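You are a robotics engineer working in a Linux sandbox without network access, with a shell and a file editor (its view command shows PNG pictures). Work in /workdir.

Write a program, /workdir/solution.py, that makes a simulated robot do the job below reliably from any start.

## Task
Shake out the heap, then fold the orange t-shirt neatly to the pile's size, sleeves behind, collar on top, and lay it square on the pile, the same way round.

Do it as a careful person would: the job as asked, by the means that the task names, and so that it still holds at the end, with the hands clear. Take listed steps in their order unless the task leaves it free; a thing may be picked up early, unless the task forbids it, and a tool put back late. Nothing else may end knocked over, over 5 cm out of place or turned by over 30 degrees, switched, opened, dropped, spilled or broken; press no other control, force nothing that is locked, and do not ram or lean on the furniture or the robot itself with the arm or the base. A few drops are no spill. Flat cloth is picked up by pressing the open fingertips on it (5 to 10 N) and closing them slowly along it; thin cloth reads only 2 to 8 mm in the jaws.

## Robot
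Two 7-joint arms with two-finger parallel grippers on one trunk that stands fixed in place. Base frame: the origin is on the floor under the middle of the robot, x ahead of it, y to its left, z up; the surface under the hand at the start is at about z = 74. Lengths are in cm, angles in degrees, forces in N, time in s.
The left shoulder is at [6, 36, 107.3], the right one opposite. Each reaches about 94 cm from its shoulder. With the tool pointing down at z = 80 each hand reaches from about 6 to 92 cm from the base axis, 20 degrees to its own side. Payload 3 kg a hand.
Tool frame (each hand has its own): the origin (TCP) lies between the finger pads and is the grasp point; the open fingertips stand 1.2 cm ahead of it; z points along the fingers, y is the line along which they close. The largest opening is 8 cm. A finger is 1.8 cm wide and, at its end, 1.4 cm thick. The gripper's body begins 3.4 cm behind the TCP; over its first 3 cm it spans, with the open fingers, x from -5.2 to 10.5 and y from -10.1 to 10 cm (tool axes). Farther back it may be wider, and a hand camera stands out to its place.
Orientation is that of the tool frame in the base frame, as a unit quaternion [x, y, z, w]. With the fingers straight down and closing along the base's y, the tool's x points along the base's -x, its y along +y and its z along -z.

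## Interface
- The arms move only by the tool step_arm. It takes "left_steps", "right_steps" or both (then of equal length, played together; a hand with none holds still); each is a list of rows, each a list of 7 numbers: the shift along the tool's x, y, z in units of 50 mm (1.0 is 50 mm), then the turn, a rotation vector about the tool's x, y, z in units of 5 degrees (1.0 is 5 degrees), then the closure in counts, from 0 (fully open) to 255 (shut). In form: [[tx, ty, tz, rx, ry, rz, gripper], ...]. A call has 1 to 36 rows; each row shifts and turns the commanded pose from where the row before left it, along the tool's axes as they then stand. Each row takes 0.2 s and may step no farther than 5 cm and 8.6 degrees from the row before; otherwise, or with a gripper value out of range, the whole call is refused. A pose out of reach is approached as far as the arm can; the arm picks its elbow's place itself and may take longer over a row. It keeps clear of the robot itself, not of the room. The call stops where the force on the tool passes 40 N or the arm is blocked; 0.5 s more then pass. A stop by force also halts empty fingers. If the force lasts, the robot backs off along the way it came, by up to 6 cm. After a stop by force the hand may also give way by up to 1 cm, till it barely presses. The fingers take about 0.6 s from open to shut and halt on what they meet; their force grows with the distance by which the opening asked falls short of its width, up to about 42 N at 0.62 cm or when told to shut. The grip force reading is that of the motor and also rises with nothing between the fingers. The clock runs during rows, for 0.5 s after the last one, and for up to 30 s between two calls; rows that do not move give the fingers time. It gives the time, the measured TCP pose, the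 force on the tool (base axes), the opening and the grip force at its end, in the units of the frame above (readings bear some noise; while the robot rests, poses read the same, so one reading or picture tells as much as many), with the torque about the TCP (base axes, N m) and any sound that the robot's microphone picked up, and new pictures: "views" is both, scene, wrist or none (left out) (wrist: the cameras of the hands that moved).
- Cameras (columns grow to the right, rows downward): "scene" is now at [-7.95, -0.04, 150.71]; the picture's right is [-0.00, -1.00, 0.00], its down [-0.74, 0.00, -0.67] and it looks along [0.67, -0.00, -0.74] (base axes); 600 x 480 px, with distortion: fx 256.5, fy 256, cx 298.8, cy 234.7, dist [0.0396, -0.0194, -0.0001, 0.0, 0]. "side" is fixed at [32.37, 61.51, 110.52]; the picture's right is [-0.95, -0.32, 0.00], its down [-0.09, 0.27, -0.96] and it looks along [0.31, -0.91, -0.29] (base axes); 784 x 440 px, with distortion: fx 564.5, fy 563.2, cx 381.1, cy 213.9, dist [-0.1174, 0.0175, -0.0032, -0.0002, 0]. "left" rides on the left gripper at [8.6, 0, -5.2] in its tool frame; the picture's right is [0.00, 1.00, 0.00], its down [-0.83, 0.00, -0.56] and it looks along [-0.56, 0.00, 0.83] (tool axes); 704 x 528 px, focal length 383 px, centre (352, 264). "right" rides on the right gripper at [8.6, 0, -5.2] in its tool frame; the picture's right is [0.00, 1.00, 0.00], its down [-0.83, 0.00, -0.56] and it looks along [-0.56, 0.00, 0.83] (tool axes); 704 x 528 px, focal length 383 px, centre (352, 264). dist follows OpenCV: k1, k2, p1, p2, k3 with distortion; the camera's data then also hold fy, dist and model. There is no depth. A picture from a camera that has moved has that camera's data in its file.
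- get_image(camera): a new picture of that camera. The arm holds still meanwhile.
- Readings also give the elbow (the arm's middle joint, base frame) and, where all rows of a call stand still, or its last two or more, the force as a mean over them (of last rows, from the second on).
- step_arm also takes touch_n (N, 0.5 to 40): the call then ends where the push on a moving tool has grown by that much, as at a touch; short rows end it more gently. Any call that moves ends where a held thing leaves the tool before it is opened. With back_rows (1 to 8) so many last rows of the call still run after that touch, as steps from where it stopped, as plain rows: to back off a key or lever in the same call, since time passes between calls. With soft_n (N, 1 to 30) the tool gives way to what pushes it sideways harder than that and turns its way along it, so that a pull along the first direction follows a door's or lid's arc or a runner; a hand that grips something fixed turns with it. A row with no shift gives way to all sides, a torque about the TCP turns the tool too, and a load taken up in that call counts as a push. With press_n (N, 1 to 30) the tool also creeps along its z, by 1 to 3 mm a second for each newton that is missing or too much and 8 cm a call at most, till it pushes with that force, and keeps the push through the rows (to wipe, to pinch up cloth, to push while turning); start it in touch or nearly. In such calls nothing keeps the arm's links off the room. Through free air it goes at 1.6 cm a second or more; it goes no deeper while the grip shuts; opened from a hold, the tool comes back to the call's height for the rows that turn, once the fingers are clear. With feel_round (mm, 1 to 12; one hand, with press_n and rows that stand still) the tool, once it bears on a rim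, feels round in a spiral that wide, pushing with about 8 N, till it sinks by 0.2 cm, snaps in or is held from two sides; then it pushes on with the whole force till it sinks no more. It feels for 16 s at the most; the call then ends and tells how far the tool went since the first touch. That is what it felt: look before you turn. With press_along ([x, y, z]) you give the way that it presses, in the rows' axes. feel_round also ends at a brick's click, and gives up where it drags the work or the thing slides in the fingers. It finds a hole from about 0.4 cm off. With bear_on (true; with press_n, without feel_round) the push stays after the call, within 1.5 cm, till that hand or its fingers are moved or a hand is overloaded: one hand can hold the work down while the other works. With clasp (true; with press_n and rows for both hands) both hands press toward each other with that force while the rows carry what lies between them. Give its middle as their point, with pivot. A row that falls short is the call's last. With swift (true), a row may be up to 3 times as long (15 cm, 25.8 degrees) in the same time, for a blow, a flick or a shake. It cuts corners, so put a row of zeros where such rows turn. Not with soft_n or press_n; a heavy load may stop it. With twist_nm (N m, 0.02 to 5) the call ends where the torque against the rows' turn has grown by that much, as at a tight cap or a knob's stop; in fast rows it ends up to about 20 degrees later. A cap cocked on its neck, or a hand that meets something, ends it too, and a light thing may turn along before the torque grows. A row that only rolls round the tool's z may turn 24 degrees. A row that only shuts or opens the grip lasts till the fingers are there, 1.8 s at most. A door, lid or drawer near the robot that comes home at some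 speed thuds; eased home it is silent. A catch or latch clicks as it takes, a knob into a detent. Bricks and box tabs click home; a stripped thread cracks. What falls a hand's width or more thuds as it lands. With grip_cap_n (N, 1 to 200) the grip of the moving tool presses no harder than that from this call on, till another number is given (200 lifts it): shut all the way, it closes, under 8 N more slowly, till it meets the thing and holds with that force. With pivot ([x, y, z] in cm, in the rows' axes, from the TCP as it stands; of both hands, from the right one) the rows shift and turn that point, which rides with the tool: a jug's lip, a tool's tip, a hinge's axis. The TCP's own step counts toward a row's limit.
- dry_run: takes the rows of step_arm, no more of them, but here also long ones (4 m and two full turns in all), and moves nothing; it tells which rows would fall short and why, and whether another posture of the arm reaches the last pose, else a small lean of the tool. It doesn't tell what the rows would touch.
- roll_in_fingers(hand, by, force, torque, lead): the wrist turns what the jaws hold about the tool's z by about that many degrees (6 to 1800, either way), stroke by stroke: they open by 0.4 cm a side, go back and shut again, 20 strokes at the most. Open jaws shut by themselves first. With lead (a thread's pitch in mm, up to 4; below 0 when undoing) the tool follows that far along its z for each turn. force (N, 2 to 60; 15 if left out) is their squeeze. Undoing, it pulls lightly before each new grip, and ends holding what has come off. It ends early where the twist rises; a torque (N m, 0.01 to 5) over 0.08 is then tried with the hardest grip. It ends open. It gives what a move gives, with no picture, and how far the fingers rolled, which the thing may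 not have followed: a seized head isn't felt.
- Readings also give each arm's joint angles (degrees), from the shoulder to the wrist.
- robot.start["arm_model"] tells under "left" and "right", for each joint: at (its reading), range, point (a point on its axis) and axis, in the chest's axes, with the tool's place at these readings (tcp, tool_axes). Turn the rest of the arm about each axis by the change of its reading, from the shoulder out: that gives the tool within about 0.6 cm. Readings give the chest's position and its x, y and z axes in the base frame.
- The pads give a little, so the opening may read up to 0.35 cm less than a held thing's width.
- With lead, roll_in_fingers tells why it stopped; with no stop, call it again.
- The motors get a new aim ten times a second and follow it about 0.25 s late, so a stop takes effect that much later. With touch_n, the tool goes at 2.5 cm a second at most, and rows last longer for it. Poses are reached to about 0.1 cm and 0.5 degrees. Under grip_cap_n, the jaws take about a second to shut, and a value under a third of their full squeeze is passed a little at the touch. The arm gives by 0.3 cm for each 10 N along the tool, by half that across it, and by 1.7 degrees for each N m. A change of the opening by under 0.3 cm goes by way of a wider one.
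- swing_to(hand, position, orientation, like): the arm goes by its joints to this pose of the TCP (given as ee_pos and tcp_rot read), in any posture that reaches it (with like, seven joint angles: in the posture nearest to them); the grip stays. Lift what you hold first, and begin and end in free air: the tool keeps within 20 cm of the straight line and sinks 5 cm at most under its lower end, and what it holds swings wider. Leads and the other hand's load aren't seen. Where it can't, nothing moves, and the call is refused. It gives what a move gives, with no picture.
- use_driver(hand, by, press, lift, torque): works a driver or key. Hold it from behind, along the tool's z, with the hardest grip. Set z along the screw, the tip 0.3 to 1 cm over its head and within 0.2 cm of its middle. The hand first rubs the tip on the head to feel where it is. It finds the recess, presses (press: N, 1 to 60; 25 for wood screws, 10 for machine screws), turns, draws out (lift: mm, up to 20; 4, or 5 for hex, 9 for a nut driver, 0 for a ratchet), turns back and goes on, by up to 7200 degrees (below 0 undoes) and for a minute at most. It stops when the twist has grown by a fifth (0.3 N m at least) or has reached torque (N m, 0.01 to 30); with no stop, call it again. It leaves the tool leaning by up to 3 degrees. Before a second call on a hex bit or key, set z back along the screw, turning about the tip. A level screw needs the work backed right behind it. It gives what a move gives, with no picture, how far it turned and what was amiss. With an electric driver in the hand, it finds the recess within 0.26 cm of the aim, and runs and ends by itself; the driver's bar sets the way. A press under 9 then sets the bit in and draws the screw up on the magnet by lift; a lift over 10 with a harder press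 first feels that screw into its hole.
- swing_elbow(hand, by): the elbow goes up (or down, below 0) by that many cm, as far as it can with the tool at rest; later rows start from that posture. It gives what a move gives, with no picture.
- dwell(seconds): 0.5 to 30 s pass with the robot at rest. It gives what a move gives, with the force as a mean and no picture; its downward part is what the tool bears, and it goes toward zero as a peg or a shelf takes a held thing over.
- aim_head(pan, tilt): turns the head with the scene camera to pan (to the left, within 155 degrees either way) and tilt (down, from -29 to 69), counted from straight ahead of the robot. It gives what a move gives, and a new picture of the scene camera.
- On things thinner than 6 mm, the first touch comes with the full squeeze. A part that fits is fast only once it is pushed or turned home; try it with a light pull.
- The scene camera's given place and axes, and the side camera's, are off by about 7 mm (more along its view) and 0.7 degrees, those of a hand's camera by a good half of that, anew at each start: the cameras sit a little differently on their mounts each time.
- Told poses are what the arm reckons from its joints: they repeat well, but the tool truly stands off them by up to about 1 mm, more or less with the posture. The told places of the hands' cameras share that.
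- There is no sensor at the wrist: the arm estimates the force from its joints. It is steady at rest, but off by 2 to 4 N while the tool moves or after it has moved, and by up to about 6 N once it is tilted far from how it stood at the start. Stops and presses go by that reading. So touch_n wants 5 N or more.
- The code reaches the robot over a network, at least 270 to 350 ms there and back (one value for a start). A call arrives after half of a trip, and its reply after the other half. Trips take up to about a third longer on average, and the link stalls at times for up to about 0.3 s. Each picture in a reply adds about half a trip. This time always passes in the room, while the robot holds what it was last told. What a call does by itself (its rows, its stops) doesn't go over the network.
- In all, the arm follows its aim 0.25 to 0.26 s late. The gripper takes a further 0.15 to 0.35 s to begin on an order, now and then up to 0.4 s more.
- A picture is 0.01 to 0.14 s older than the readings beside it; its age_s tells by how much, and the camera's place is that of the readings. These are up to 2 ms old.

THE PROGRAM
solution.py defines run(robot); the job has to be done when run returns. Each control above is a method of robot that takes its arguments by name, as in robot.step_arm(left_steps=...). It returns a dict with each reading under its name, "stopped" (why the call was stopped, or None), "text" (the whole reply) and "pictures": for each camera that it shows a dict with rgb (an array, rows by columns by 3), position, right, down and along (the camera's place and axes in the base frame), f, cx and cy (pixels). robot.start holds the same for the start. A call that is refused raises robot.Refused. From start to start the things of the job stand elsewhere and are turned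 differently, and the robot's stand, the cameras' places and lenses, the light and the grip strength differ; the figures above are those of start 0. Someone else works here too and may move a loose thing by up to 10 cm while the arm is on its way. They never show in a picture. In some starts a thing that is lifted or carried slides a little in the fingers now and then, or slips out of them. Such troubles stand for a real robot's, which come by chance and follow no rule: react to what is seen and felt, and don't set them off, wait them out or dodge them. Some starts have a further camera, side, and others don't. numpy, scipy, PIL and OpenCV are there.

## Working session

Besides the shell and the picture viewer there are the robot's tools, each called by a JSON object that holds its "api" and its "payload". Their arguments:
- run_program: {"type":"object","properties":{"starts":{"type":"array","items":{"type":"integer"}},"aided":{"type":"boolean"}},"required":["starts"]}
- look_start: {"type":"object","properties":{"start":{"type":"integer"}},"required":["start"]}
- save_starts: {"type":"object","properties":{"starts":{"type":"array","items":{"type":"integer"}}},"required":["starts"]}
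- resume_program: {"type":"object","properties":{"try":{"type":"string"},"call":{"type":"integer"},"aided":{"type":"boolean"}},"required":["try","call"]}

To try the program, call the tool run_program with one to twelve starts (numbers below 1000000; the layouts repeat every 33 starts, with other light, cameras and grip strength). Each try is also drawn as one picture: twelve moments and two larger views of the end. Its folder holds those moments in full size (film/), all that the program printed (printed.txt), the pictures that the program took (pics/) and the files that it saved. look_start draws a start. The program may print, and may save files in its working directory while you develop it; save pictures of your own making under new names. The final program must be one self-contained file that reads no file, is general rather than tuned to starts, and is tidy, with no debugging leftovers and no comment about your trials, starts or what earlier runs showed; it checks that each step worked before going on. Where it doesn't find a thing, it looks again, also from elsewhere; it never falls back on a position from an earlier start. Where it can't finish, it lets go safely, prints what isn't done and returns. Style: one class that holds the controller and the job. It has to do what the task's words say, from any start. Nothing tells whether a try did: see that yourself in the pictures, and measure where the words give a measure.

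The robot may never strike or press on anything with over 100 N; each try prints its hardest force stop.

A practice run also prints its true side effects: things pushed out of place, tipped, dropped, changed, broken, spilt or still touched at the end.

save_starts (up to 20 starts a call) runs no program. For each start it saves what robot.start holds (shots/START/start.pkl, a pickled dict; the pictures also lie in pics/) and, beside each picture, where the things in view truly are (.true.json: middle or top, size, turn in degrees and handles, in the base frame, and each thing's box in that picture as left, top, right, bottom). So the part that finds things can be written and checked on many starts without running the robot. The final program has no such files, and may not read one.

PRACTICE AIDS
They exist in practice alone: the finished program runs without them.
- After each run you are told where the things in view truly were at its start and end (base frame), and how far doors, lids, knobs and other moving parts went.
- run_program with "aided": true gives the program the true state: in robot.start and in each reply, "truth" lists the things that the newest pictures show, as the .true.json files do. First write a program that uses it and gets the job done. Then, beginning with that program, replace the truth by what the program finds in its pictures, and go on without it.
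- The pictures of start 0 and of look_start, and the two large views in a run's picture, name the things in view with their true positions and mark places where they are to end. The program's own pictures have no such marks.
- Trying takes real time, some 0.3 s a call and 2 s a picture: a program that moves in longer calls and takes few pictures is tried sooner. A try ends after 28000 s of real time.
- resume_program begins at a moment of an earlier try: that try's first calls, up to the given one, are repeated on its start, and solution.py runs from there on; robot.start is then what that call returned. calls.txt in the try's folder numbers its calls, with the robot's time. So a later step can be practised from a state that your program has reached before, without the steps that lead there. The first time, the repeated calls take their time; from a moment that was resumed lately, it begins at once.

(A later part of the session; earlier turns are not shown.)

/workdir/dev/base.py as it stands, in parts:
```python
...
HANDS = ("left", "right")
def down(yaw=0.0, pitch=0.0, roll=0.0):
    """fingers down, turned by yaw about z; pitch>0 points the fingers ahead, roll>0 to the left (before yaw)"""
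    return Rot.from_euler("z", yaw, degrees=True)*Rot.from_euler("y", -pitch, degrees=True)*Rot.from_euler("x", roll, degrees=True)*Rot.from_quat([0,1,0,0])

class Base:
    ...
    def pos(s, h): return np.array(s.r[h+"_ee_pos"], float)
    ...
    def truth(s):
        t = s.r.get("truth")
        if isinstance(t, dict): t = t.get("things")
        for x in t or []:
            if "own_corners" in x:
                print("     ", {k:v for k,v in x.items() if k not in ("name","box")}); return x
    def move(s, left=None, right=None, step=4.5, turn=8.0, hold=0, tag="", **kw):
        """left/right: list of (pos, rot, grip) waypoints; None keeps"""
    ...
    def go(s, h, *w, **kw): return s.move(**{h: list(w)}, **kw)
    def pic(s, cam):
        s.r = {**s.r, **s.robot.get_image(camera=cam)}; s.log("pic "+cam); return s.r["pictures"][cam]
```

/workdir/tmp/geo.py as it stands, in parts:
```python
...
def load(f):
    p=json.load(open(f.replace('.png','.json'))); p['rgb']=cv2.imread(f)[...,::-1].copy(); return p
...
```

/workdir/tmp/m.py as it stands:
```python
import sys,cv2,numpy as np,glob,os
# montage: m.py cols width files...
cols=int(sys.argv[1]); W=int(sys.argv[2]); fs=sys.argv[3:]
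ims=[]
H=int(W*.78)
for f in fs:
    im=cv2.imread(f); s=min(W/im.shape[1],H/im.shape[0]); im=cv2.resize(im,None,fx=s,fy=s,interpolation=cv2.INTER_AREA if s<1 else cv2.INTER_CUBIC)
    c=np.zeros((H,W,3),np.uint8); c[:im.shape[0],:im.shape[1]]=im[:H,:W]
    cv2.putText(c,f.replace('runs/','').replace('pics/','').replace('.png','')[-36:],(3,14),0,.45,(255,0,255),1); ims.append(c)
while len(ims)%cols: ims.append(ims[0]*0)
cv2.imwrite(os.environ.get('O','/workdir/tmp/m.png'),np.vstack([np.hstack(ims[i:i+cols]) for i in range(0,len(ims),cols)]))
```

```bash
cd /workdir; ls runs/004_start0/pics/*.png; head -30 runs/004_start0/printed.txt; python3 tmp/m.py 3 640 $(ls runs/004_start0/pics/*.png | tail -6)
```

```text
runs/004_start0/pics/006_left.png
runs/004_start0/pics/006_scene.png
runs/004_start0/pics/007_left.png
runs/004_start0/pics/007_scene.png
runs/004_start0/pics/008_side.png
runs/004_start0/pics/009_scene.png
runs/004_start0/pics/010_right.png
runs/004_start0/pics/010_scene.png
#1 [19s t=23.1]  stop: None | l [54.85, 11.82, 138.02] F[-2.5, 0.0, -2.6] gap 0.78 | r [44.94, -34.97, 109.95] F[0.0, 0.9, -1.4] gap 8.0
      {'centre': [57.6, 8.8, 121.0], 'corners': [[46.6, 5.9, 130.9], [54.5, 0.4, 114.3], [65.3, 10.4, 103.9], [61.8, 15.0, 106.0]], 'top_z': 141.1, 'own_corners': [[56.5, 9.3, 139.1], [47.0, 4.8, 130.9], [56.2, 1.5, 105.4], [54.6, 5.7, 107.2]], 'lies_open': 0.11, 'neck': [59.4, 11.0, 103.7]}
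time: 23.1
left_ee_pos: [54.85, 11.82, 138.02]
left_tcp_rot: [0.381, 0.664, -0.32, 0.558]
left_force: [-2.5, 0.0, -2.6]
left_moment: [-0.43, -0.38, 0.48]
left_finger_gap: 0.78
left_gripper_force: 8.9
left_joint angles: [59.9, -31.2, -28.8, 125.8, 67.7, 22.9, -85.9]
left_elbow: [4.31, 46.8, 138.1]
right_ee_pos: [44.94, -34.97, 109.95]
right_tcp_rot: [-0.001, 1.0, 0.002, 0.001]
right_force: [0.0, 0.9, -1.4]
right_moment: [-0.19, 0.02, 0.02]
right_finger_gap: 8.0
right_gripper_force: 0.1
right_joint angles: [4.4, -29.3, -2.6, 143.5, -1.2, 65.7, 2.5]
right_elbow: [-2.19, -37.01, 138.91]
left joints allow a turn about the tool's z of: [220.0, -210.0]
chest position: [-0.01, -0.0, 107.31]
chest axes: [[1.0, 0.0, 0.0], [0.0, 1.0, 0.0001], [0.0, -0.0001, 1.0]]
head pan, tilt: [-0.3, 47.7]
#2 [23s t=23.1] pic side stop: None | l [54.85, 11.82, 138.02] F[-2.5, 0.0, -2.6] gap 0.78 | r [44.94, -34.97, 109.95] F[0.0, 0.9, -1.4] gap 8.0
      {'centre': [57.4, 8.9, 120.9], 'corners': [[46.6, 5.5, 130.9], [54.7, 0.3, 114.2], [64.6, 10.5, 105.1], [61.1, 15.3, 105.9]], 'top_z': 141.1, 'own_corners': [[56.5, 9.3, 139.1], [47.1, 4.5, 130.9], [56.1, 1.6, 105.3], [53.3, 6.1, 107.2]], 'lies_open': 0.11, 'neck': [58.7, 11.1, 103.6]}
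#3 [29s t=25.4]  stop: None | l [54.87, 11.86, 137.98] F[-2.1, -0.5, -1.8] gap 0.78 | r [44.95, -34.96, 109.96] F[0.8, 0.4, -0.8] gap 8.0
      {'centre': [57.5, 8.7, 121.0], 'corners': [[46.7, 5.4, 130.9], [55.1, 0.1, 114.3], [64.7, 10.4, 105.1], [61.0, 15.0, 105.8]], 'top_z': 141.1, 'own_corners': [[56.5, 9.3, 139.1], [47.2, 4.4, 131.0], [56.5, 1.3, 105.4], [53.7, 5.4, 107.3]], 'lies_open': 0.11, 'neck': [58.8, 10.6, 103.6]}
#4 [45s t=29.5]  stop: stopped in row 9 (right hand): the arm was blocked (forearm on something outside); the commanded pose is now the measured one | l [54.83, 11.74, 137.92] F[-2.3, -0.3, -0.1] gap 0.78 | r [45.05, -28.52, 106.39] F[1.6, 0.6, -1.1] gap 8.0
      {'centre': [57.2, 8.5, 120.9], 'corners': [[46.5, 5.4, 130.9], [55.1, -0.3, 106.9], [64.4, 10.1, 105.0], [60.8, 14.8, 105.7]], 'top_z': 141.1, 'own_corners': [[56.5, 9.2, 139.0], [47.0, 4.3, 130.9], [55.8, 0.9, 105.5], [53.5, 5.3, 107.3]], 'lies_open': 0.11, 'neck': [58.4, 10.5, 103.5]}
time: 29.5
```

View /workdir/tmp/m.png

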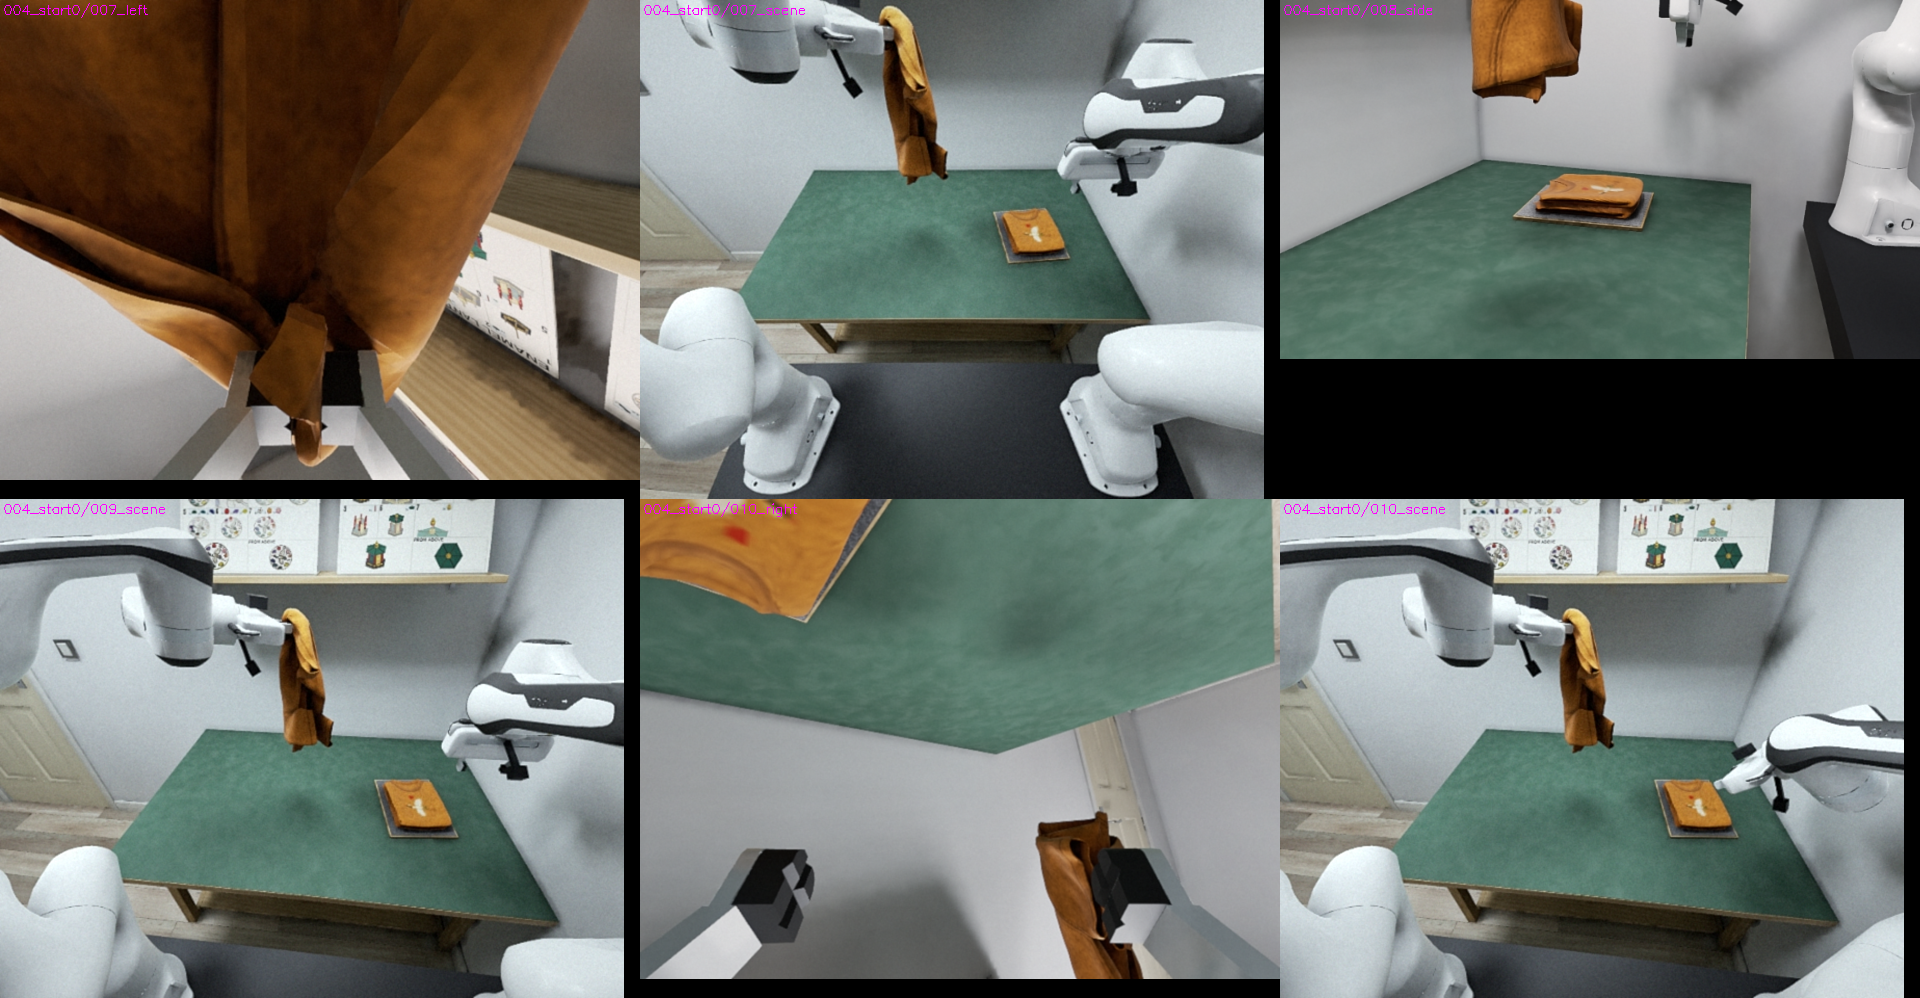

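```bash
cd /workdir && cat > dev/e1.py <<'E'
def run(robot):
    b=Base(robot)
    b.go('left',([55,20,128],down(0)),views='scene')
    b.go('left',*[w for k in range(3) for w in [([55,20,116],None,None,1),([55,20,116],None,None,1),([55,20,128],None,None,1),([55,20,128],None,None,1)]],swift=True,views='scene')
    b.go('left',([75,20,115],),([68,20,104],),([42,20,79],),views='scene')
    b.go('left',(None,None,0,3),([42,20,90],),([55,20,122],down(0,-25)),views='both')
    print(b.r['text'])
    b.pic('side')
E
cat dev/base.py dev/e1.py > solution.py
```

```text
(no output)
```

{"api": "resume_program", "payload": {"try": "003_start0", "call": 4, "aided": true}}

```text
start 0: the program ran to its end; ended at 36 s after 5 calls; force stops 0; side effects: none; picture: runs/005_start0/film.png
truly, at the start (base frame, cm): orange painting t-shirt middle [63.2, 6.9, 76.2], its own corners (two of the hem, then the upper outer ends) [[58.2, 4.5, 74.3], [63.6, 7.5, 74.2], [66.6, 0.8, 74.1], [58.5, 18.3, 74.2]], the middle of its top edge [67.7, 10.5, 74.2], 22% lying open; folded orange t-shirt middle [63.5, -30.5, 78.1], turned -83.0 degrees; folded orange t-shirt middle [64.6, -29.6, 76.0], turned -86.0 degrees; shirt pile board middle [63.9, -30.0, 74.5], turned -85.0 degrees
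truly, at the end (base frame, cm): orange painting t-shirt middle [63.0, 18.9, 75.5], its own corners (two of the hem, then the upper outer ends) [[44.9, 18.4, 74.2], [50.1, 17.6, 74.1], [80.8, 12.9, 75.3], [74.8, 14.4, 74.2]], the middle of its top edge [75.9, 21.9, 74.8], 35% lying open; folded orange t-shirt middle [63.5, -30.5, 78.1], turned -83.0 degrees; folded orange t-shirt middle [64.6, -29.6, 76.0], turned -86.0 degrees; shirt pile board middle [63.9, -30.0, 74.5], turned -85.0 degrees

#2 [27s t=25.9]  stop: None | l [54.97, 20.02, 128.01] F[1.2, -1.5, -2.1] gap 0.78 | r [44.95, -34.96, 109.95] F[-1.0, 1.0, -0.6] gap 8.0
      {'centre': [58.3, 19.9, 106.9], 'corners': [[55.6, 26.2, 91.9], [53.1, 13.6, 114.4], [63.7, 12.8, 91.2], [61.5, 26.2, 91.0]], 'top_z': 129.0, 'own_corners': [[57.5, 19.9, 125.7], [52.8, 17.0, 114.7], [63.2, 14.0, 90.6], [59.4, 15.5, 93.1]], 'lies_open': 0.1, 'neck': [57.6, 21.8, 89.4]}
#3 [49s t=30.7]  stop: None | l [41.8, 20.13, 79.03] F[2.0, -1.2, 0.9] gap 0.78 | r [44.96, -34.96, 109.94] F[0.9, -0.1, -1.2] gap 8.0
      {'centre': [63.0, 19.0, 75.7], 'corners': [[38.8, 20.2, 79.1], [39.2, 19.5, 79.0], [80.7, 11.9, 75.0], [78.2, 26.1, 77.0]], 'top_z': 80.1, 'own_corners': [[45.0, 18.8, 75.3], [50.1, 17.6, 74.1], [80.8, 12.9, 75.3], [74.8, 14.4, 74.2]], 'lies_open': 0.33, 'neck': [75.9, 21.9, 74.8]}
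#4 [60s t=35.1]  stop: None | l [54.96, 20.01, 121.99] F[1.1, -1.8, -1.4] gap 7.97 | r [44.94, -34.95, 109.96] F[0.6, -0.8, -1.5] gap 8.0
      {'centre': [63.0, 18.9, 75.5], 'corners': [[38.6, 21.0, 74.4], [42.5, 15.5, 75.4], [80.7, 11.9, 75.0], [78.2, 26.1, 77.0]], 'top_z': 78.9, 'own_corners': [[44.9, 18.4, 74.2], [50.1, 17.6, 74.1], [80.8, 12.9, 75.3], [74.8, 14.4, 74.2]], 'lies_open': 0.35, 'neck': [75.9, 21.9, 74.8]}
time: 35.1
left_ee_pos: [54.96, 20.01, 121.99]
left_tcp_rot: [-0.001, 0.977, 0.001, -0.212]
left_force: [1.1, -1.8, -1.4]
left_moment: [0.11, 0.17, -0.05]
left_finger_gap: 7.97
left_gripper_force: 0.0
left_joint angles: [11.4, 8.9, 4.3, 82.8, 6.2, 111.8, 16.9]
left_elbow: [18.7, 32.81, 137.2]
right_ee_pos: [44.94, -34.95, 109.96]
right_tcp_rot: [-0.001, 1.0, 0.001, 0.001]
right_force: [0.6, -0.8, -1.5]
right_moment: [0.05, 0.03, -0.03]
right_finger_gap: 8.0
right_gripper_force: 0.1
right_joint angles: [4.4, -29.3, -2.6, 143.5, -1.2, 65.7, 2.6]
right_elbow: [-2.19, -37.01, 138.91]
left joints allow a turn about the tool's z of: [220.0, -100.0]
chest position: [-0.01, 0.01, 107.31]
chest axes: [[1.0, 0.0, 0.0], [0.0, 1.0, 0.0], [0.0, 0.0, 1.0]]
head pan, tilt: [-0.3, 47.7]
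#5 [61s t=35.1] pic side stop: None | l [54.96, 20.01, 121.99] F[1.1, -1.8, -1.4] gap 7.97 | r [44.94, -34.95, 109.96] F[0.6, -0.8, -1.5] gap 8.0
      {'centre': [63.0, 18.9, 75.5], 'corners': [[38.6, 21.0, 74.4], [42.5, 15.5, 75.4], [80.7, 11.9, 75.0], [78.2, 26.1, 77.0]], 'top_z': 78.9, 'own_corners': [[44.9, 18.4, 74.2], [50.1, 17.6, 74.1], [80.8, 12.9, 75.3], [74.8, 14.4, 74.2]], 'lies_open': 0.35, 'neck': [75.9, 21.9, 74.8]}
```

```bash
cd /workdir; R=$(ls -d runs/* | tail -1); python3 tmp/m.py 3 640 $(ls $R/pics/*.png | tail -6)
```

```text
(no output)
```

View /workdir/tmp/m.png

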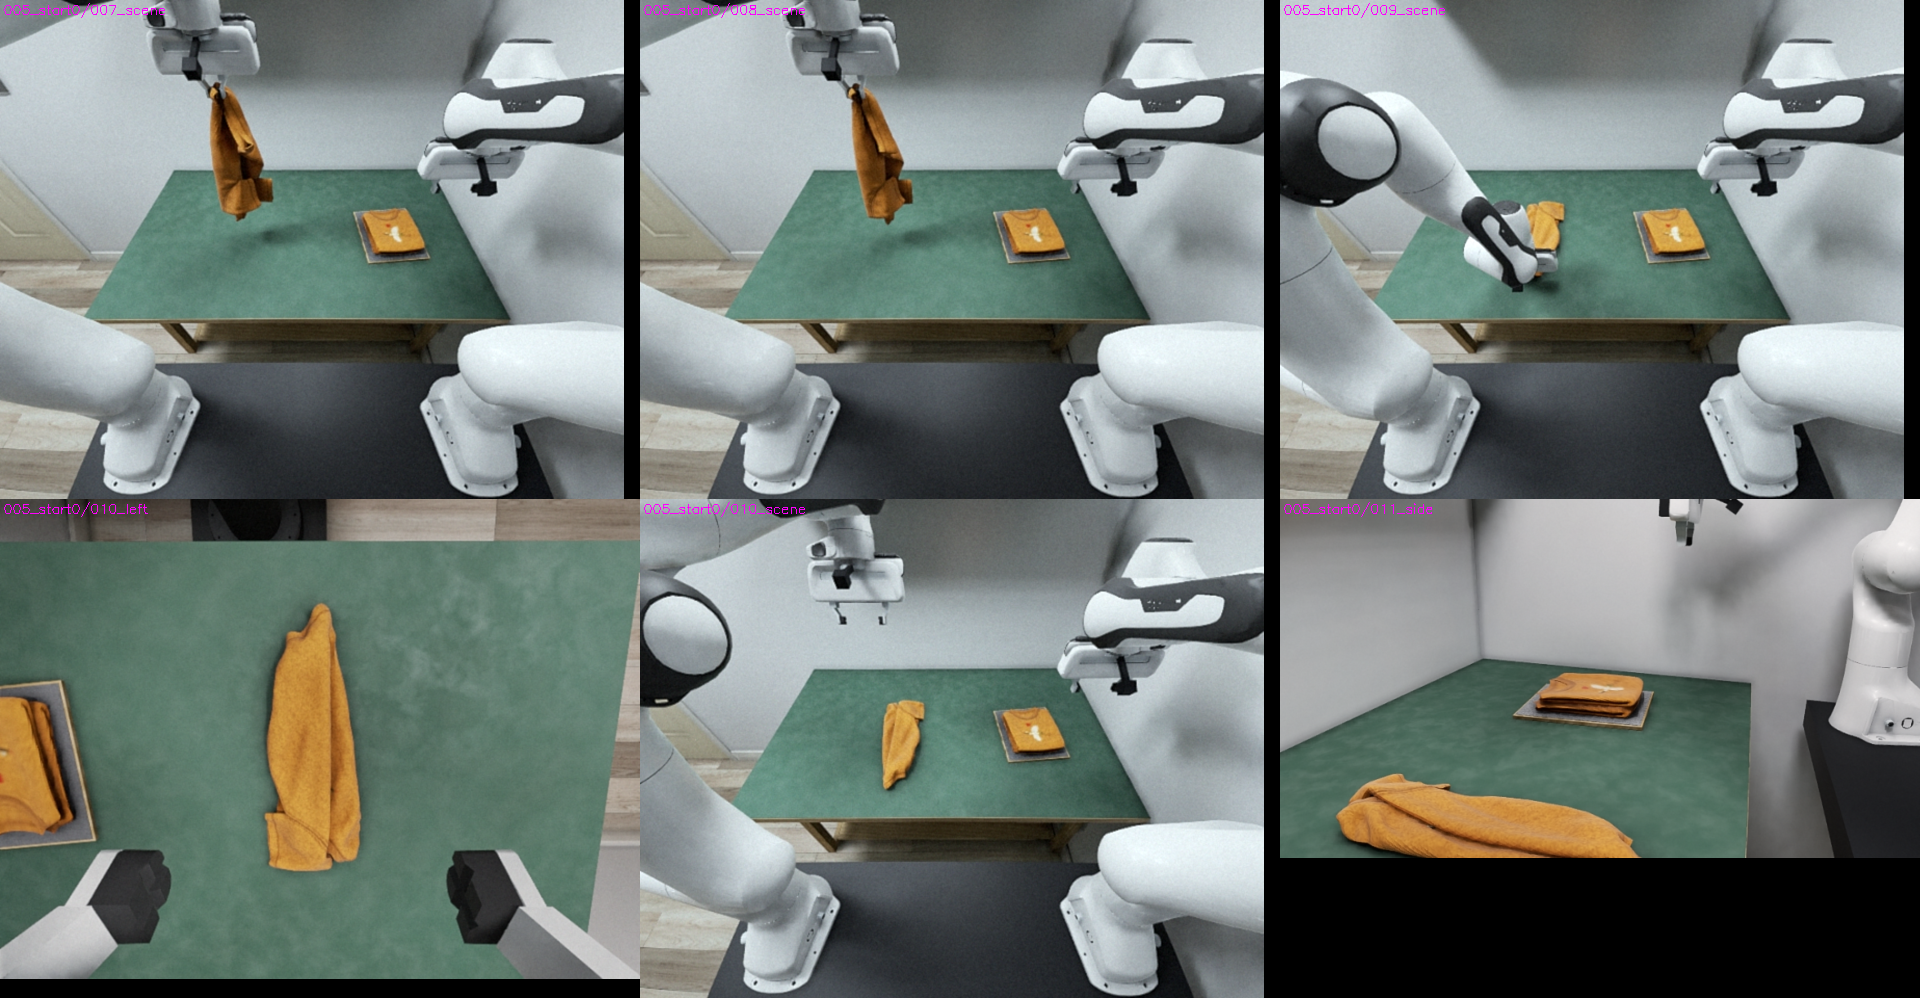

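```bash
cd /workdir && cat >> dev/base.py <<'E'
    def pinch(s, width=4.0, z0=80, force=7, n=6, **g):
        gr=int(255*(1-width/8))
        s.move(**{h:[([x,y,max(z0+8,min(s.pos(h)[2],95))],down(a),gr),([x,y,z0],)] for h,(x,y,a) in g.items()},tag='over')
        s.move(**{h:[([x,y,74.8],)] for h,(x,y,a) in g.items()},touch_n=6,step=1,tag='touch')
        s.move(**{h:[(s.pos(h)+[0,0,-.02],None,None,3),(s.pos(h)+[0,0,-.08],None,255,n)] for h in g},press_n=force,hold=3,tag='shut')
    def shake(s,hands,amp=12,n=2,**kw):
        s.move(**{h:[(s.pos(h)+[0,0,d],None,None,1) for k in range(n) for d in (-amp,-amp,0,0)] for h in hands},swift=True,tag='shake',**kw)
E
cat > dev/e1.py <<'E'
def run(robot):
    b=Base(robot)
    b.pinch(left=(77.5,13.5,-80),z0=78)
    b.go('left',([75,14,100],),([58,15,128],down(0)),views='scene')
    b.shake(['left'],views='scene')
    b.go('left',(None,down(-90)),views='scene')
    b.go('left',([72,20,120],down(0)),([68,20,108],),([42,20,79],),views='scene')
    b.go('left',(None,None,100,1),([42,20,90],),([55,20,122],down(0,-25),0),views='both')
E
cat dev/base.py dev/e1.py > solution.py; cat runs/005_start0/calls.txt
```

```text
1 2.7 s step_arm
2 7.2 s step_arm
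3 16.3 s step_arm
4 19.4 s step_arm
5 22.1 s step_arm
6 25.9 s step_arm
7 30.7 s step_arm
8 35.1 s step_arm
9 35.7 s get_image
```

{"api": "resume_program", "payload": {"try": "005_start0", "call": 8, "aided": true}}

```text
start 0: the program ran to its end; ended at 67 s after 8 calls; force stops 0; side effects: none; picture: runs/006_start0/film.png
truly, at the start (base frame, cm): orange painting t-shirt middle [63.2, 6.9, 76.2], its own corners (two of the hem, then the upper outer ends) [[58.2, 4.5, 74.3], [63.6, 7.5, 74.2], [66.6, 0.8, 74.1], [58.5, 18.3, 74.2]], the middle of its top edge [67.7, 10.5, 74.2], 22% lying open; folded orange t-shirt middle [63.5, -30.5, 78.1], turned -83.0 degrees; folded orange t-shirt middle [64.6, -29.6, 76.0], turned -86.0 degrees; shirt pile board middle [63.9, -30.0, 74.5], turned -85.0 degrees
truly, at the end (base frame, cm): orange painting t-shirt middle [61.0, 19.2, 76.0], its own corners (two of the hem, then the upper outer ends) [[74.2, 16.2, 74.2], [66.7, 25.0, 75.1], [44.0, 21.8, 77.1], [71.7, 23.2, 74.1]], the middle of its top edge [55.7, 18.9, 74.3], 30% lying open; folded orange t-shirt middle [63.5, -30.5, 78.1], turned -83.0 degrees; folded orange t-shirt middle [64.6, -29.6, 76.0], turned -86.0 degrees; shirt pile board middle [63.9, -30.0, 74.5], turned -85.0 degrees
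 changed by as much as was asked; the commanded pose now lies on the row's line, as far along as the tool got | l [77.48, 13.47, 75.63] F[0.9, -1.3, 1.6] gap 3.97 | r [44.94, -34.96, 109.96] F[-0.2, 0.1, 0.0] gap 8.0
#3 [25s t=45.5] shut stop: None | l [77.45, 13.46, 75.53] F[-0.1, -2.0, 7.2] gap 0.32 | r [44.93, -34.95, 109.96] F[0.5, 0.4, -1.0] gap 8.0
#4 [40s t=49.7]  stop: None | l [57.86, 14.92, 127.5] F[0.7, -3.0, -1.5] gap 0.32 | r [44.97, -34.95, 109.95] F[-0.5, 0.5, -1.8] gap 8.0
      {'centre': [55.2, 14.5, 102.3], 'corners': [[44.9, 14.4, 101.0], [55.3, 6.0, 87.3], [62.7, 14.4, 83.2], [50.7, 20.7, 95.9]], 'top_z': 127.8, 'own_corners': [[60.7, 12.4, 80.0], [49.5, 19.0, 96.1], [59.4, 16.3, 124.5], [52.7, 18.7, 82.2]], 'lies_open': 0.11, 'neck': [46.5, 14.5, 106.3]}
#5 [51s t=52.6] shake stop: None | l [57.76, 14.97, 127.58] F[1.1, 0.5, -0.9] gap 0.32 | r [44.95, -34.95, 109.95] F[-0.9, 0.6, -1.3] gap 8.0
      {'centre': [56.1, 14.9, 102.3], 'corners': [[46.7, 15.8, 110.3], [54.1, 7.7, 87.0], [63.2, 14.3, 83.0], [54.3, 22.0, 95.6]], 'top_z': 127.9, 'own_corners': [[61.2, 13.0, 80.0], [52.6, 20.6, 95.7], [59.4, 16.4, 124.6], [57.0, 18.5, 82.4]], 'lies_open': 0.1, 'neck': [47.9, 15.2, 105.6]}
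#6 [61s t=56.1]  stop: None | l [57.79, 14.92, 127.52] F[-0.2, 0.9, -0.7] gap 0.29 | r [44.95, -34.95, 109.95] F[0.6, 0.9, -1.6] gap 8.0
      {'centre': [57.7, 16.5, 102.1], 'corners': [[50.7, 19.0, 86.8], [56.5, 9.3, 82.9], [65.1, 17.6, 95.5], [59.9, 25.8, 110.2]], 'top_z': 127.8, 'own_corners': [[55.5, 11.5, 79.9], [63.8, 19.4, 95.5], [59.3, 13.2, 124.6], [61.5, 15.1, 82.3]], 'lies_open': 0.1, 'neck': [59.2, 24.7, 105.5]}
#7 [80s t=61.9]  stop: None | l [42.22, 20.34, 78.95] F[0.0, -2.2, 0.1] gap 0.32 | r [44.95, -34.95, 109.96] F[-0.5, 0.2, -0.5] gap 8.0
      {'centre': [60.9, 19.2, 76.2], 'corners': [[40.9, 18.8, 77.0], [73.3, 11.3, 77.0], [74.9, 22.0, 74.4], [41.0, 24.0, 76.8]], 'top_z': 80.2, 'own_corners': [[74.2, 16.2, 74.2], [66.7, 25.0, 75.1], [44.2, 21.8, 77.2], [71.7, 23.2, 74.1]], 'lies_open': 0.29, 'neck': [55.7, 18.9, 74.2]}
#8 [89s t=66.2]  stop: None | l [55.15, 19.95, 121.97] F[2.0, -2.1, -0.2] gap 8.0 | r [44.97, -34.96, 109.95] F[1.0, -0.2, -1.1] gap 8.0
      {'centre': [61.0, 19.2, 76.0], 'corners': [[40.2, 19.0, 75.0], [73.5, 11.4, 76.8], [74.9, 22.0, 74.5], [40.6, 24.3, 74.8]], 'top_z': 80.1, 'own_corners': [[74.2, 16.2, 74.2], [66.7, 25.0, 75.1], [44.0, 21.8, 77.1], [71.7, 23.2, 74.1]], 'lies_open': 0.3, 'neck': [55.7, 18.9, 74.3]}
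```

```bash
cd /workdir; R=$(ls -d runs/* | tail -1); grep '^#' $R/printed.txt | cut -c1-250; python3 tmp/m.py 3 640 $(ls $R/pics/*.png | tail -6)
```

```text
#1 [3s t=39.4] over stop: None | l [77.21, 13.37, 77.85] F[0.2, -0.7, 0.1] gap 4.0 | r [44.95, -34.95, 109.95] F[0.2, 0.6, -0.2] gap 8.0
#2 [11s t=41.6] touch stop: stopped in row 4 (left hand): the force on the tool changed by as much as was asked; the commanded pose now lies on the row's line, as far along as the tool got | l [77.48, 13.47, 75.63] F[0.9, -1.3, 1.6] gap 3.97 | r [44.
#3 [25s t=45.5] shut stop: None | l [77.45, 13.46, 75.53] F[-0.1, -2.0, 7.2] gap 0.32 | r [44.93, -34.95, 109.96] F[0.5, 0.4, -1.0] gap 8.0
#4 [40s t=49.7]  stop: None | l [57.86, 14.92, 127.5] F[0.7, -3.0, -1.5] gap 0.32 | r [44.97, -34.95, 109.95] F[-0.5, 0.5, -1.8] gap 8.0
#5 [51s t=52.6] shake stop: None | l [57.76, 14.97, 127.58] F[1.1, 0.5, -0.9] gap 0.32 | r [44.95, -34.95, 109.95] F[-0.9, 0.6, -1.3] gap 8.0
#6 [61s t=56.1]  stop: None | l [57.79, 14.92, 127.52] F[-0.2, 0.9, -0.7] gap 0.29 | r [44.95, -34.95, 109.95] F[0.6, 0.9, -1.6] gap 8.0
#7 [80s t=61.9]  stop: None | l [42.22, 20.34, 78.95] F[0.0, -2.2, 0.1] gap 0.32 | r [44.95, -34.95, 109.96] F[-0.5, 0.2, -0.5] gap 8.0
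#8 [89s t=66.2]  stop: None | l [55.15, 19.95, 121.97] F[2.0, -2.1, -0.2] gap 8.0 | r [44.97, -34.96, 109.95] F[1.0, -0.2, -1.1] gap 8.0
```

View /workdir/tmp/m.png

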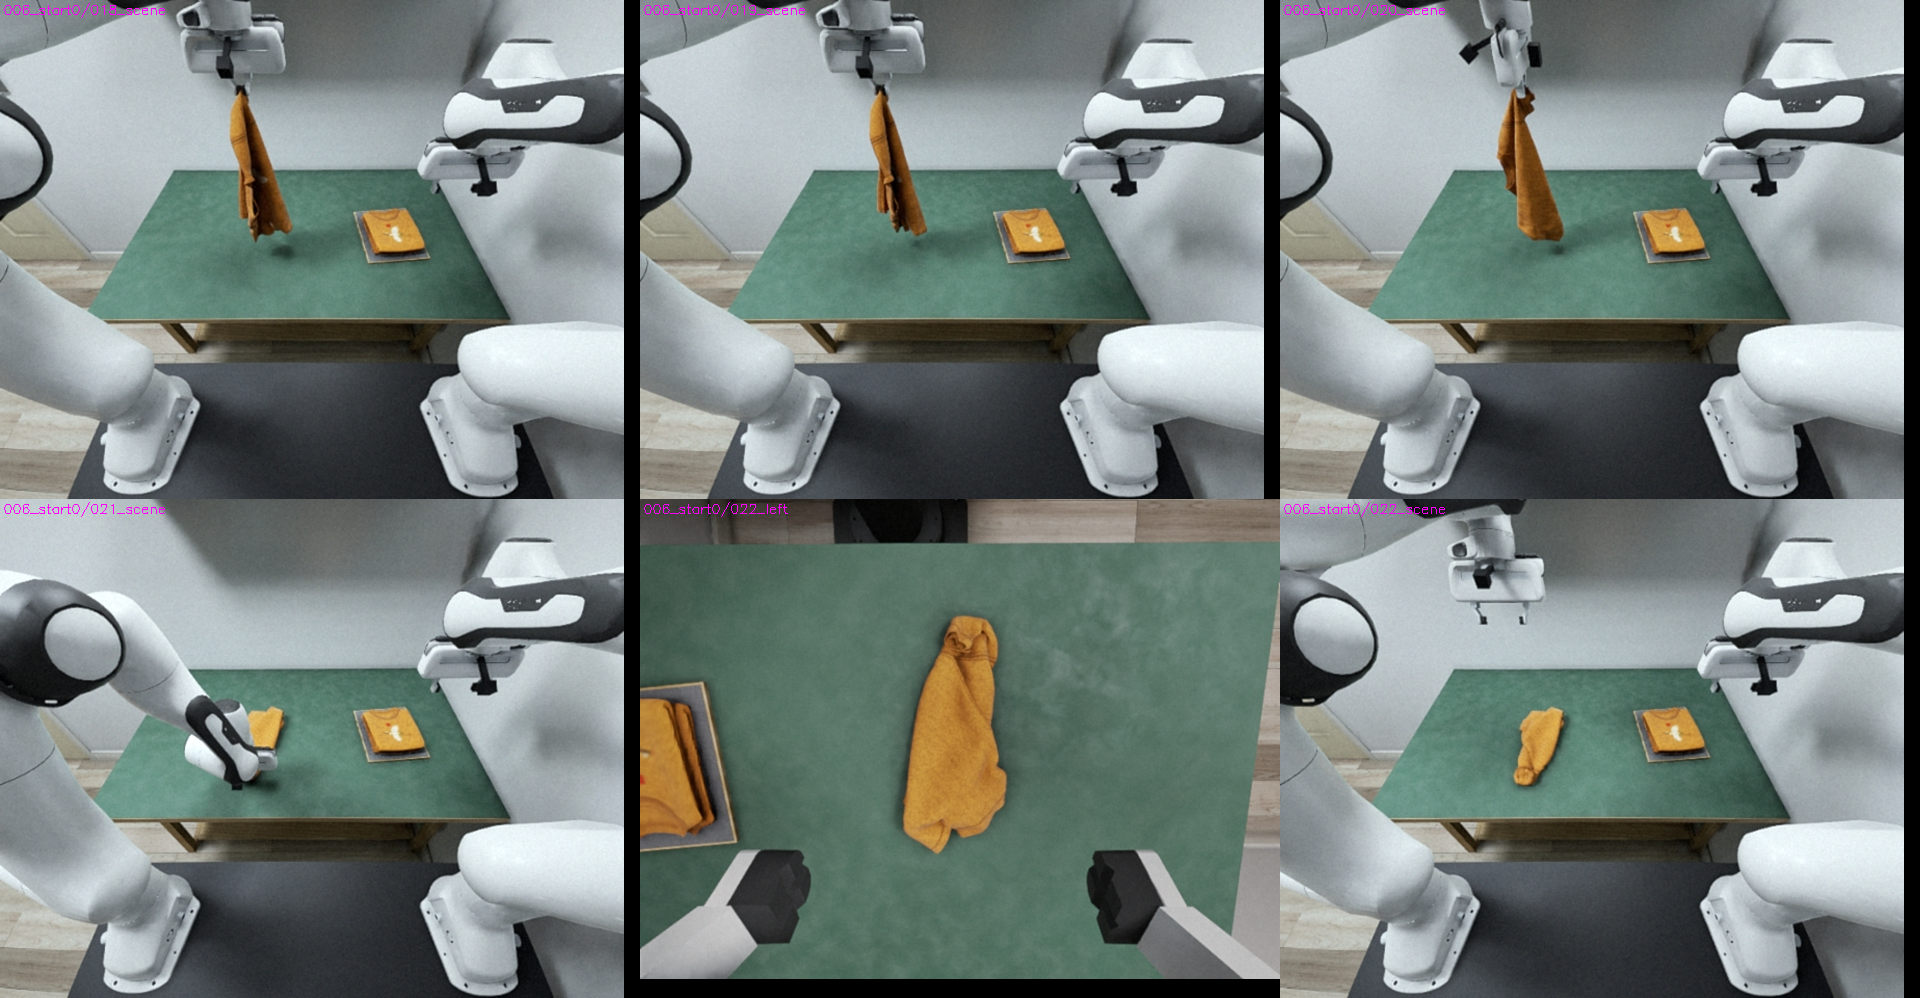

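```bash
cd /workdir/tmp && cat > kin.py <<'E'
import numpy as np,pickle,sys
sys.path.insert(0,'/workdir/dev')
from base import down,Rot
M=pickle.load(open('/workdir/shots/0/start.pkl','rb'))['arm_model']
def fk(h,q):
    m=M[h]; R=np.eye(3); t=np.zeros(3); P=[];A=[]
    for p,a,q0,qq in zip(m['point'],m['axis'],m['at'],q):
        p=np.array(p)+[0,0,107.3]; a=np.array(a); P.append(R@p+t); A.append(R@a)
        r=Rot.from_rotvec(a/np.linalg.norm(a)*np.radians(qq-q0)).as_matrix()
        t=t+R@(p-r@p); R=R@r
    return R@(np.array(m['tcp'])+[0,0,107.3])+t, R@np.array(m['tool_axes']).T, np.array(P),np.array(A)
def ik(h,p,R,q=None):
    m=M[h]; q=np.array(m['at'] if q is None else q,float); lo,hi=np.array(m['range']).T
    for i in range(150):
        t,r,P,A=fk(h,q); e=np.r_[(p-t)/30,(R*Rot.from_matrix(r).inv()).as_rotvec()]
        if np.linalg.norm(e)<1e-3: break
        J=np.vstack([np.cross(A,t-P).T/30,A.T]); d=J.T@np.linalg.solve(J@J.T+.002*np.eye(6),e)
        d*=min(1,.12/np.abs(d).max()); q=np.clip(q+np.degrees(d),lo,hi)
    return q,np.linalg.norm(e),P
if __name__=='__main__':
    for z in (75.5,90,105,115,125,135,145):
      out=[]
      for pitch in(-25,0,20,40,60):
        ok=[r for r in range(20,104,2) if ik('right',np.array([6+r,-36,z]),down(0,pitch))[1]<.005]
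        out.append((pitch,ok[0],ok[-1]) if ok else None)
      print(z,out)
    for p,R in [((55,15,95),down(60,90)),((50,5,95),down(60,90)),((55,15,95),down(70,60)),((45,-5,95),down(50,70))]:
        q,e,P=ik('right',np.array(p),R); print(q.round(),e,P[[3,4,6]].round())
E
python3 kin.py
```

```text
75.5 [(-25, 20, 70), (0, 28, 80), (20, 38, 84), (40, 62, 88), (60, 80, 88)]
90 [(-25, 20, 70), (0, 30, 80), (20, 38, 86), (40, 46, 90), (60, 54, 92)]
105 [(-25, 20, 68), (0, 20, 78), (20, 32, 86), (40, 40, 90), (60, 58, 94)]
115 [(-25, 20, 64), (0, 20, 74), (20, 20, 82), (40, 32, 88), (60, 42, 92)]
125 [(-25, 20, 58), (0, 20, 68), (20, 20, 78), (40, 20, 86), (60, 28, 90)]
135 [(-25, 20, 50), (0, 20, 62), (20, 20, 72), (40, 20, 80), (60, 20, 86)]
145 [(-25, 20, 38), (0, 20, 50), (20, 20, 62), (40, 20, 72), (60, 20, 82)]
[  53.   29.  -11.  119.  161.   60. -165.] 3.93604329090456e-06 [[ 21. -19. 131.]
 [ 43.  -2. 103.]
 [ 50.   6.  95.]]
[  50.   17.  -13.  140.  156.   69. -167.] 8.158635554830244e-06 [[ 18. -24. 135.]
 [ 38. -12. 104.]
 [ 45.  -4.  95.]]
[  20.   31.   30.  106.  119.   14. -145.] 8.331491666556452e-05 [[ 26. -25. 131.]
 [ 45.   3. 112.]
 [ 52.   7. 100.]]
[ 140.  -53. -110.  165.   -4.  -33.  -53.] 0.6511372725638356 [[ 32. -47. 124.]
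 [ 24. -19.  98.]
 [ 34. -10.  95.]]
```

```bash
cd /workdir && cat > dev/vis.py <<'E'
from scipy import ndimage as ndi
def project(p,P):
    P=np.asarray(P,float)-np.asarray(p['position'])
    z=P@np.asarray(p['along']); x=P@np.asarray(p['right'])/z; y=P@np.asarray(p['down'])/z
    if 'dist' in p:
        k1,k2,p1,p2,k3=p['dist']; r=np.minimum(x*x+y*y,3); s=1+k1*r+k2*r*r+k3*r**3
        x,y=x*s+2*p1*x*y+p2*(r+2*x*x),y*s+p1*(r+2*y*y)+2*p2*x*y
    u=np.stack([p['f']*x+p['cx'],p.get('fy',p['f'])*y+p['cy']],-1)
    u[z<=0]=-1e4
    return u
S=6; X1=120; Y1=90
def top(p,z=74.3):
    X,Y=np.meshgrid(X1-np.arange(105*S)/S,Y1-np.arange(185*S)/S,indexing='ij')
    u=project(p,np.stack([X,Y,0*X+z],-1)).astype(np.float32)
    return cv2.remap(np.asarray(p['rgb'],np.uint8),u[...,0],u[...,1],cv2.INTER_LINEAR)
def cm(px): px=np.asarray(px,float); return np.stack([X1-px[...,1]/S,Y1-px[...,0]/S],-1)
def pix(p): p=np.asarray(p,float); return np.round(np.stack([(Y1-p[...,1])*S,(X1-p[...,0])*S],-1)).astype(np.int32)
def orange(im):
    f=cv2.GaussianBlur(im.astype(np.float32),(0,0),.8)+3
    return (f[...,0]>1.15*f[...,1])&(f[...,0]>1.9*f[...,2])&(f[...,0]>35)
def outline(p,near):
    im=top(p); m=ndi.binary_opening(ndi.binary_fill_holes(orange(im)),iterations=2)
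    cs=[cm(c[:,0]) for c in cv2.findContours(m.astype(np.uint8),cv2.RETR_EXTERNAL,cv2.CHAIN_APPROX_NONE)[0] if cv2.contourArea(c)>100*S*S]
    c=min(cs,key=lambda c:np.linalg.norm(c.mean(0)-near))
    c=ndi.gaussian_filter1d(c,1.5,axis=0,mode='wrap'); c=np.vstack([c,c[:1]])
    d=np.r_[0,np.cumsum(np.linalg.norm(np.diff(c,axis=0),axis=1))]; t=np.arange(0,d[-1],.5)
    return np.stack([np.interp(t,d,c[:,0]),np.interp(t,d,c[:,1])],1),im
def unit(v): return v/np.linalg.norm(v,axis=-1,keepdims=True)
def inward(c,i,d=2.2):
    g=np.stack(np.meshgrid(np.arange(-4,4.1,.5),np.arange(-4,4.1,.5)),-1).reshape(-1,2); g=g[np.linalg.norm(g,axis=1)<4]
    ins=[v for v in g if cv2.pointPolygonTest(c.astype(np.float32),tuple(map(float,c[i]+v)),False)>0]
    u=unit(np.mean(ins,0)); return c[i]+d*u,u
def ang(v): return np.degrees(np.arctan2(v[1],v[0]))
def wrap(a,c,per=180): return c+(a-c+per/2)%per-per/2
E
cat > dev/e2.py <<'E'
def look(b,Y,first=()):
    b.move(left=[*([(None,None,130,1),(b.pos('left')+[0,0,.1],None,None,2),(b.pos('left')+[0,0,10],)] if 'left' in first else [()]*3),([55,Y,124],down(0,-25),0)],
           right=[*([(None,None,130,1),(b.pos('right')+[0,0,.1],None,None,2),(b.pos('right')+[0,0,10],)] if 'right' in first else [()]*3),([45,-28,112],down(60),0)])
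    return outline(b.pic('left'),[60,Y])[0]
def two(b,c,i,j,Y):
    p,q=inward(c,i)[0],inward(c,j)[0]
    if (p-q)@[.2,1]<0: p,q=q,p
    a=ang(p-q)-90; a=wrap(a,0,360); d=np.linalg.norm(p-q)
    b.pinch(left=(*p,a-90),right=(*q,a+90),z0=78)
    m=(p+q)/2
    b.move(left=[([*p,100],),([62,Y+d/2,122],down(-90))],right=[([*q,100],),([62,Y-d/2,122],Rot.from_euler('y',-20,degrees=True)*down(90))],views='scene')
    e=(54-d)/2
    b.move(left=[(b.pos('left')+[0,e,0],)],right=[(b.pos('right')-[0,e,0],)],touch_n=5,step=1,views='scene',tag='stretch')
    d=b.pos('left')[1]-b.pos('right')[1]-2.5
    b.move(left=[([62,Y+d/2,122],)],right=[([62,Y-d/2,122],)])
    b.shake(HANDS,amp=9,views='scene')
    b.move(left=[([72,Y+d/2,112],),([38,Y+d/2,78],)],right=[([72,Y-d/2,112],),([38,Y-d/2,78],down(90))])
    return b.pos('left')[:2],b.pos('right')[:2]
def run(robot):
    b=Base(robot); print('wall',time.time()); t=b.truth()
    T=robot.start['truth']; T=T['things'] if isinstance(T,dict) else T
    Y=[x for x in T if 'board' in x['name']][0]['centre'][1]+48
    o=np.array(t['own_corners'][3][:2]); p=o+[-1.5,-2]
    b.move(right=([45,-28,112],down(60)))
    b.pinch(left=(*p,-25),z0=80)
    b.go('left',([*p,100],),([52,Y-22,132],down(-25)),views='scene')
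    b.shake(['left'],amp=9,views='scene')
    b.go('left',([52,Y-18,121],),([58,Y+32,79],))
    end=b.pos('left')[:2]
    c=look(b,Y,['left'])
    i=np.argmax(np.linalg.norm(c-end,axis=1)); j=np.argmax(np.linalg.norm(c-c[i],axis=1))
    l,r=two(b,c,i,j,Y)
    c=look(b,Y,HANDS)
    print('wall',time.time())
E
cat dev/base.py dev/vis.py dev/e2.py > solution.py
```

```text
(no output)
```

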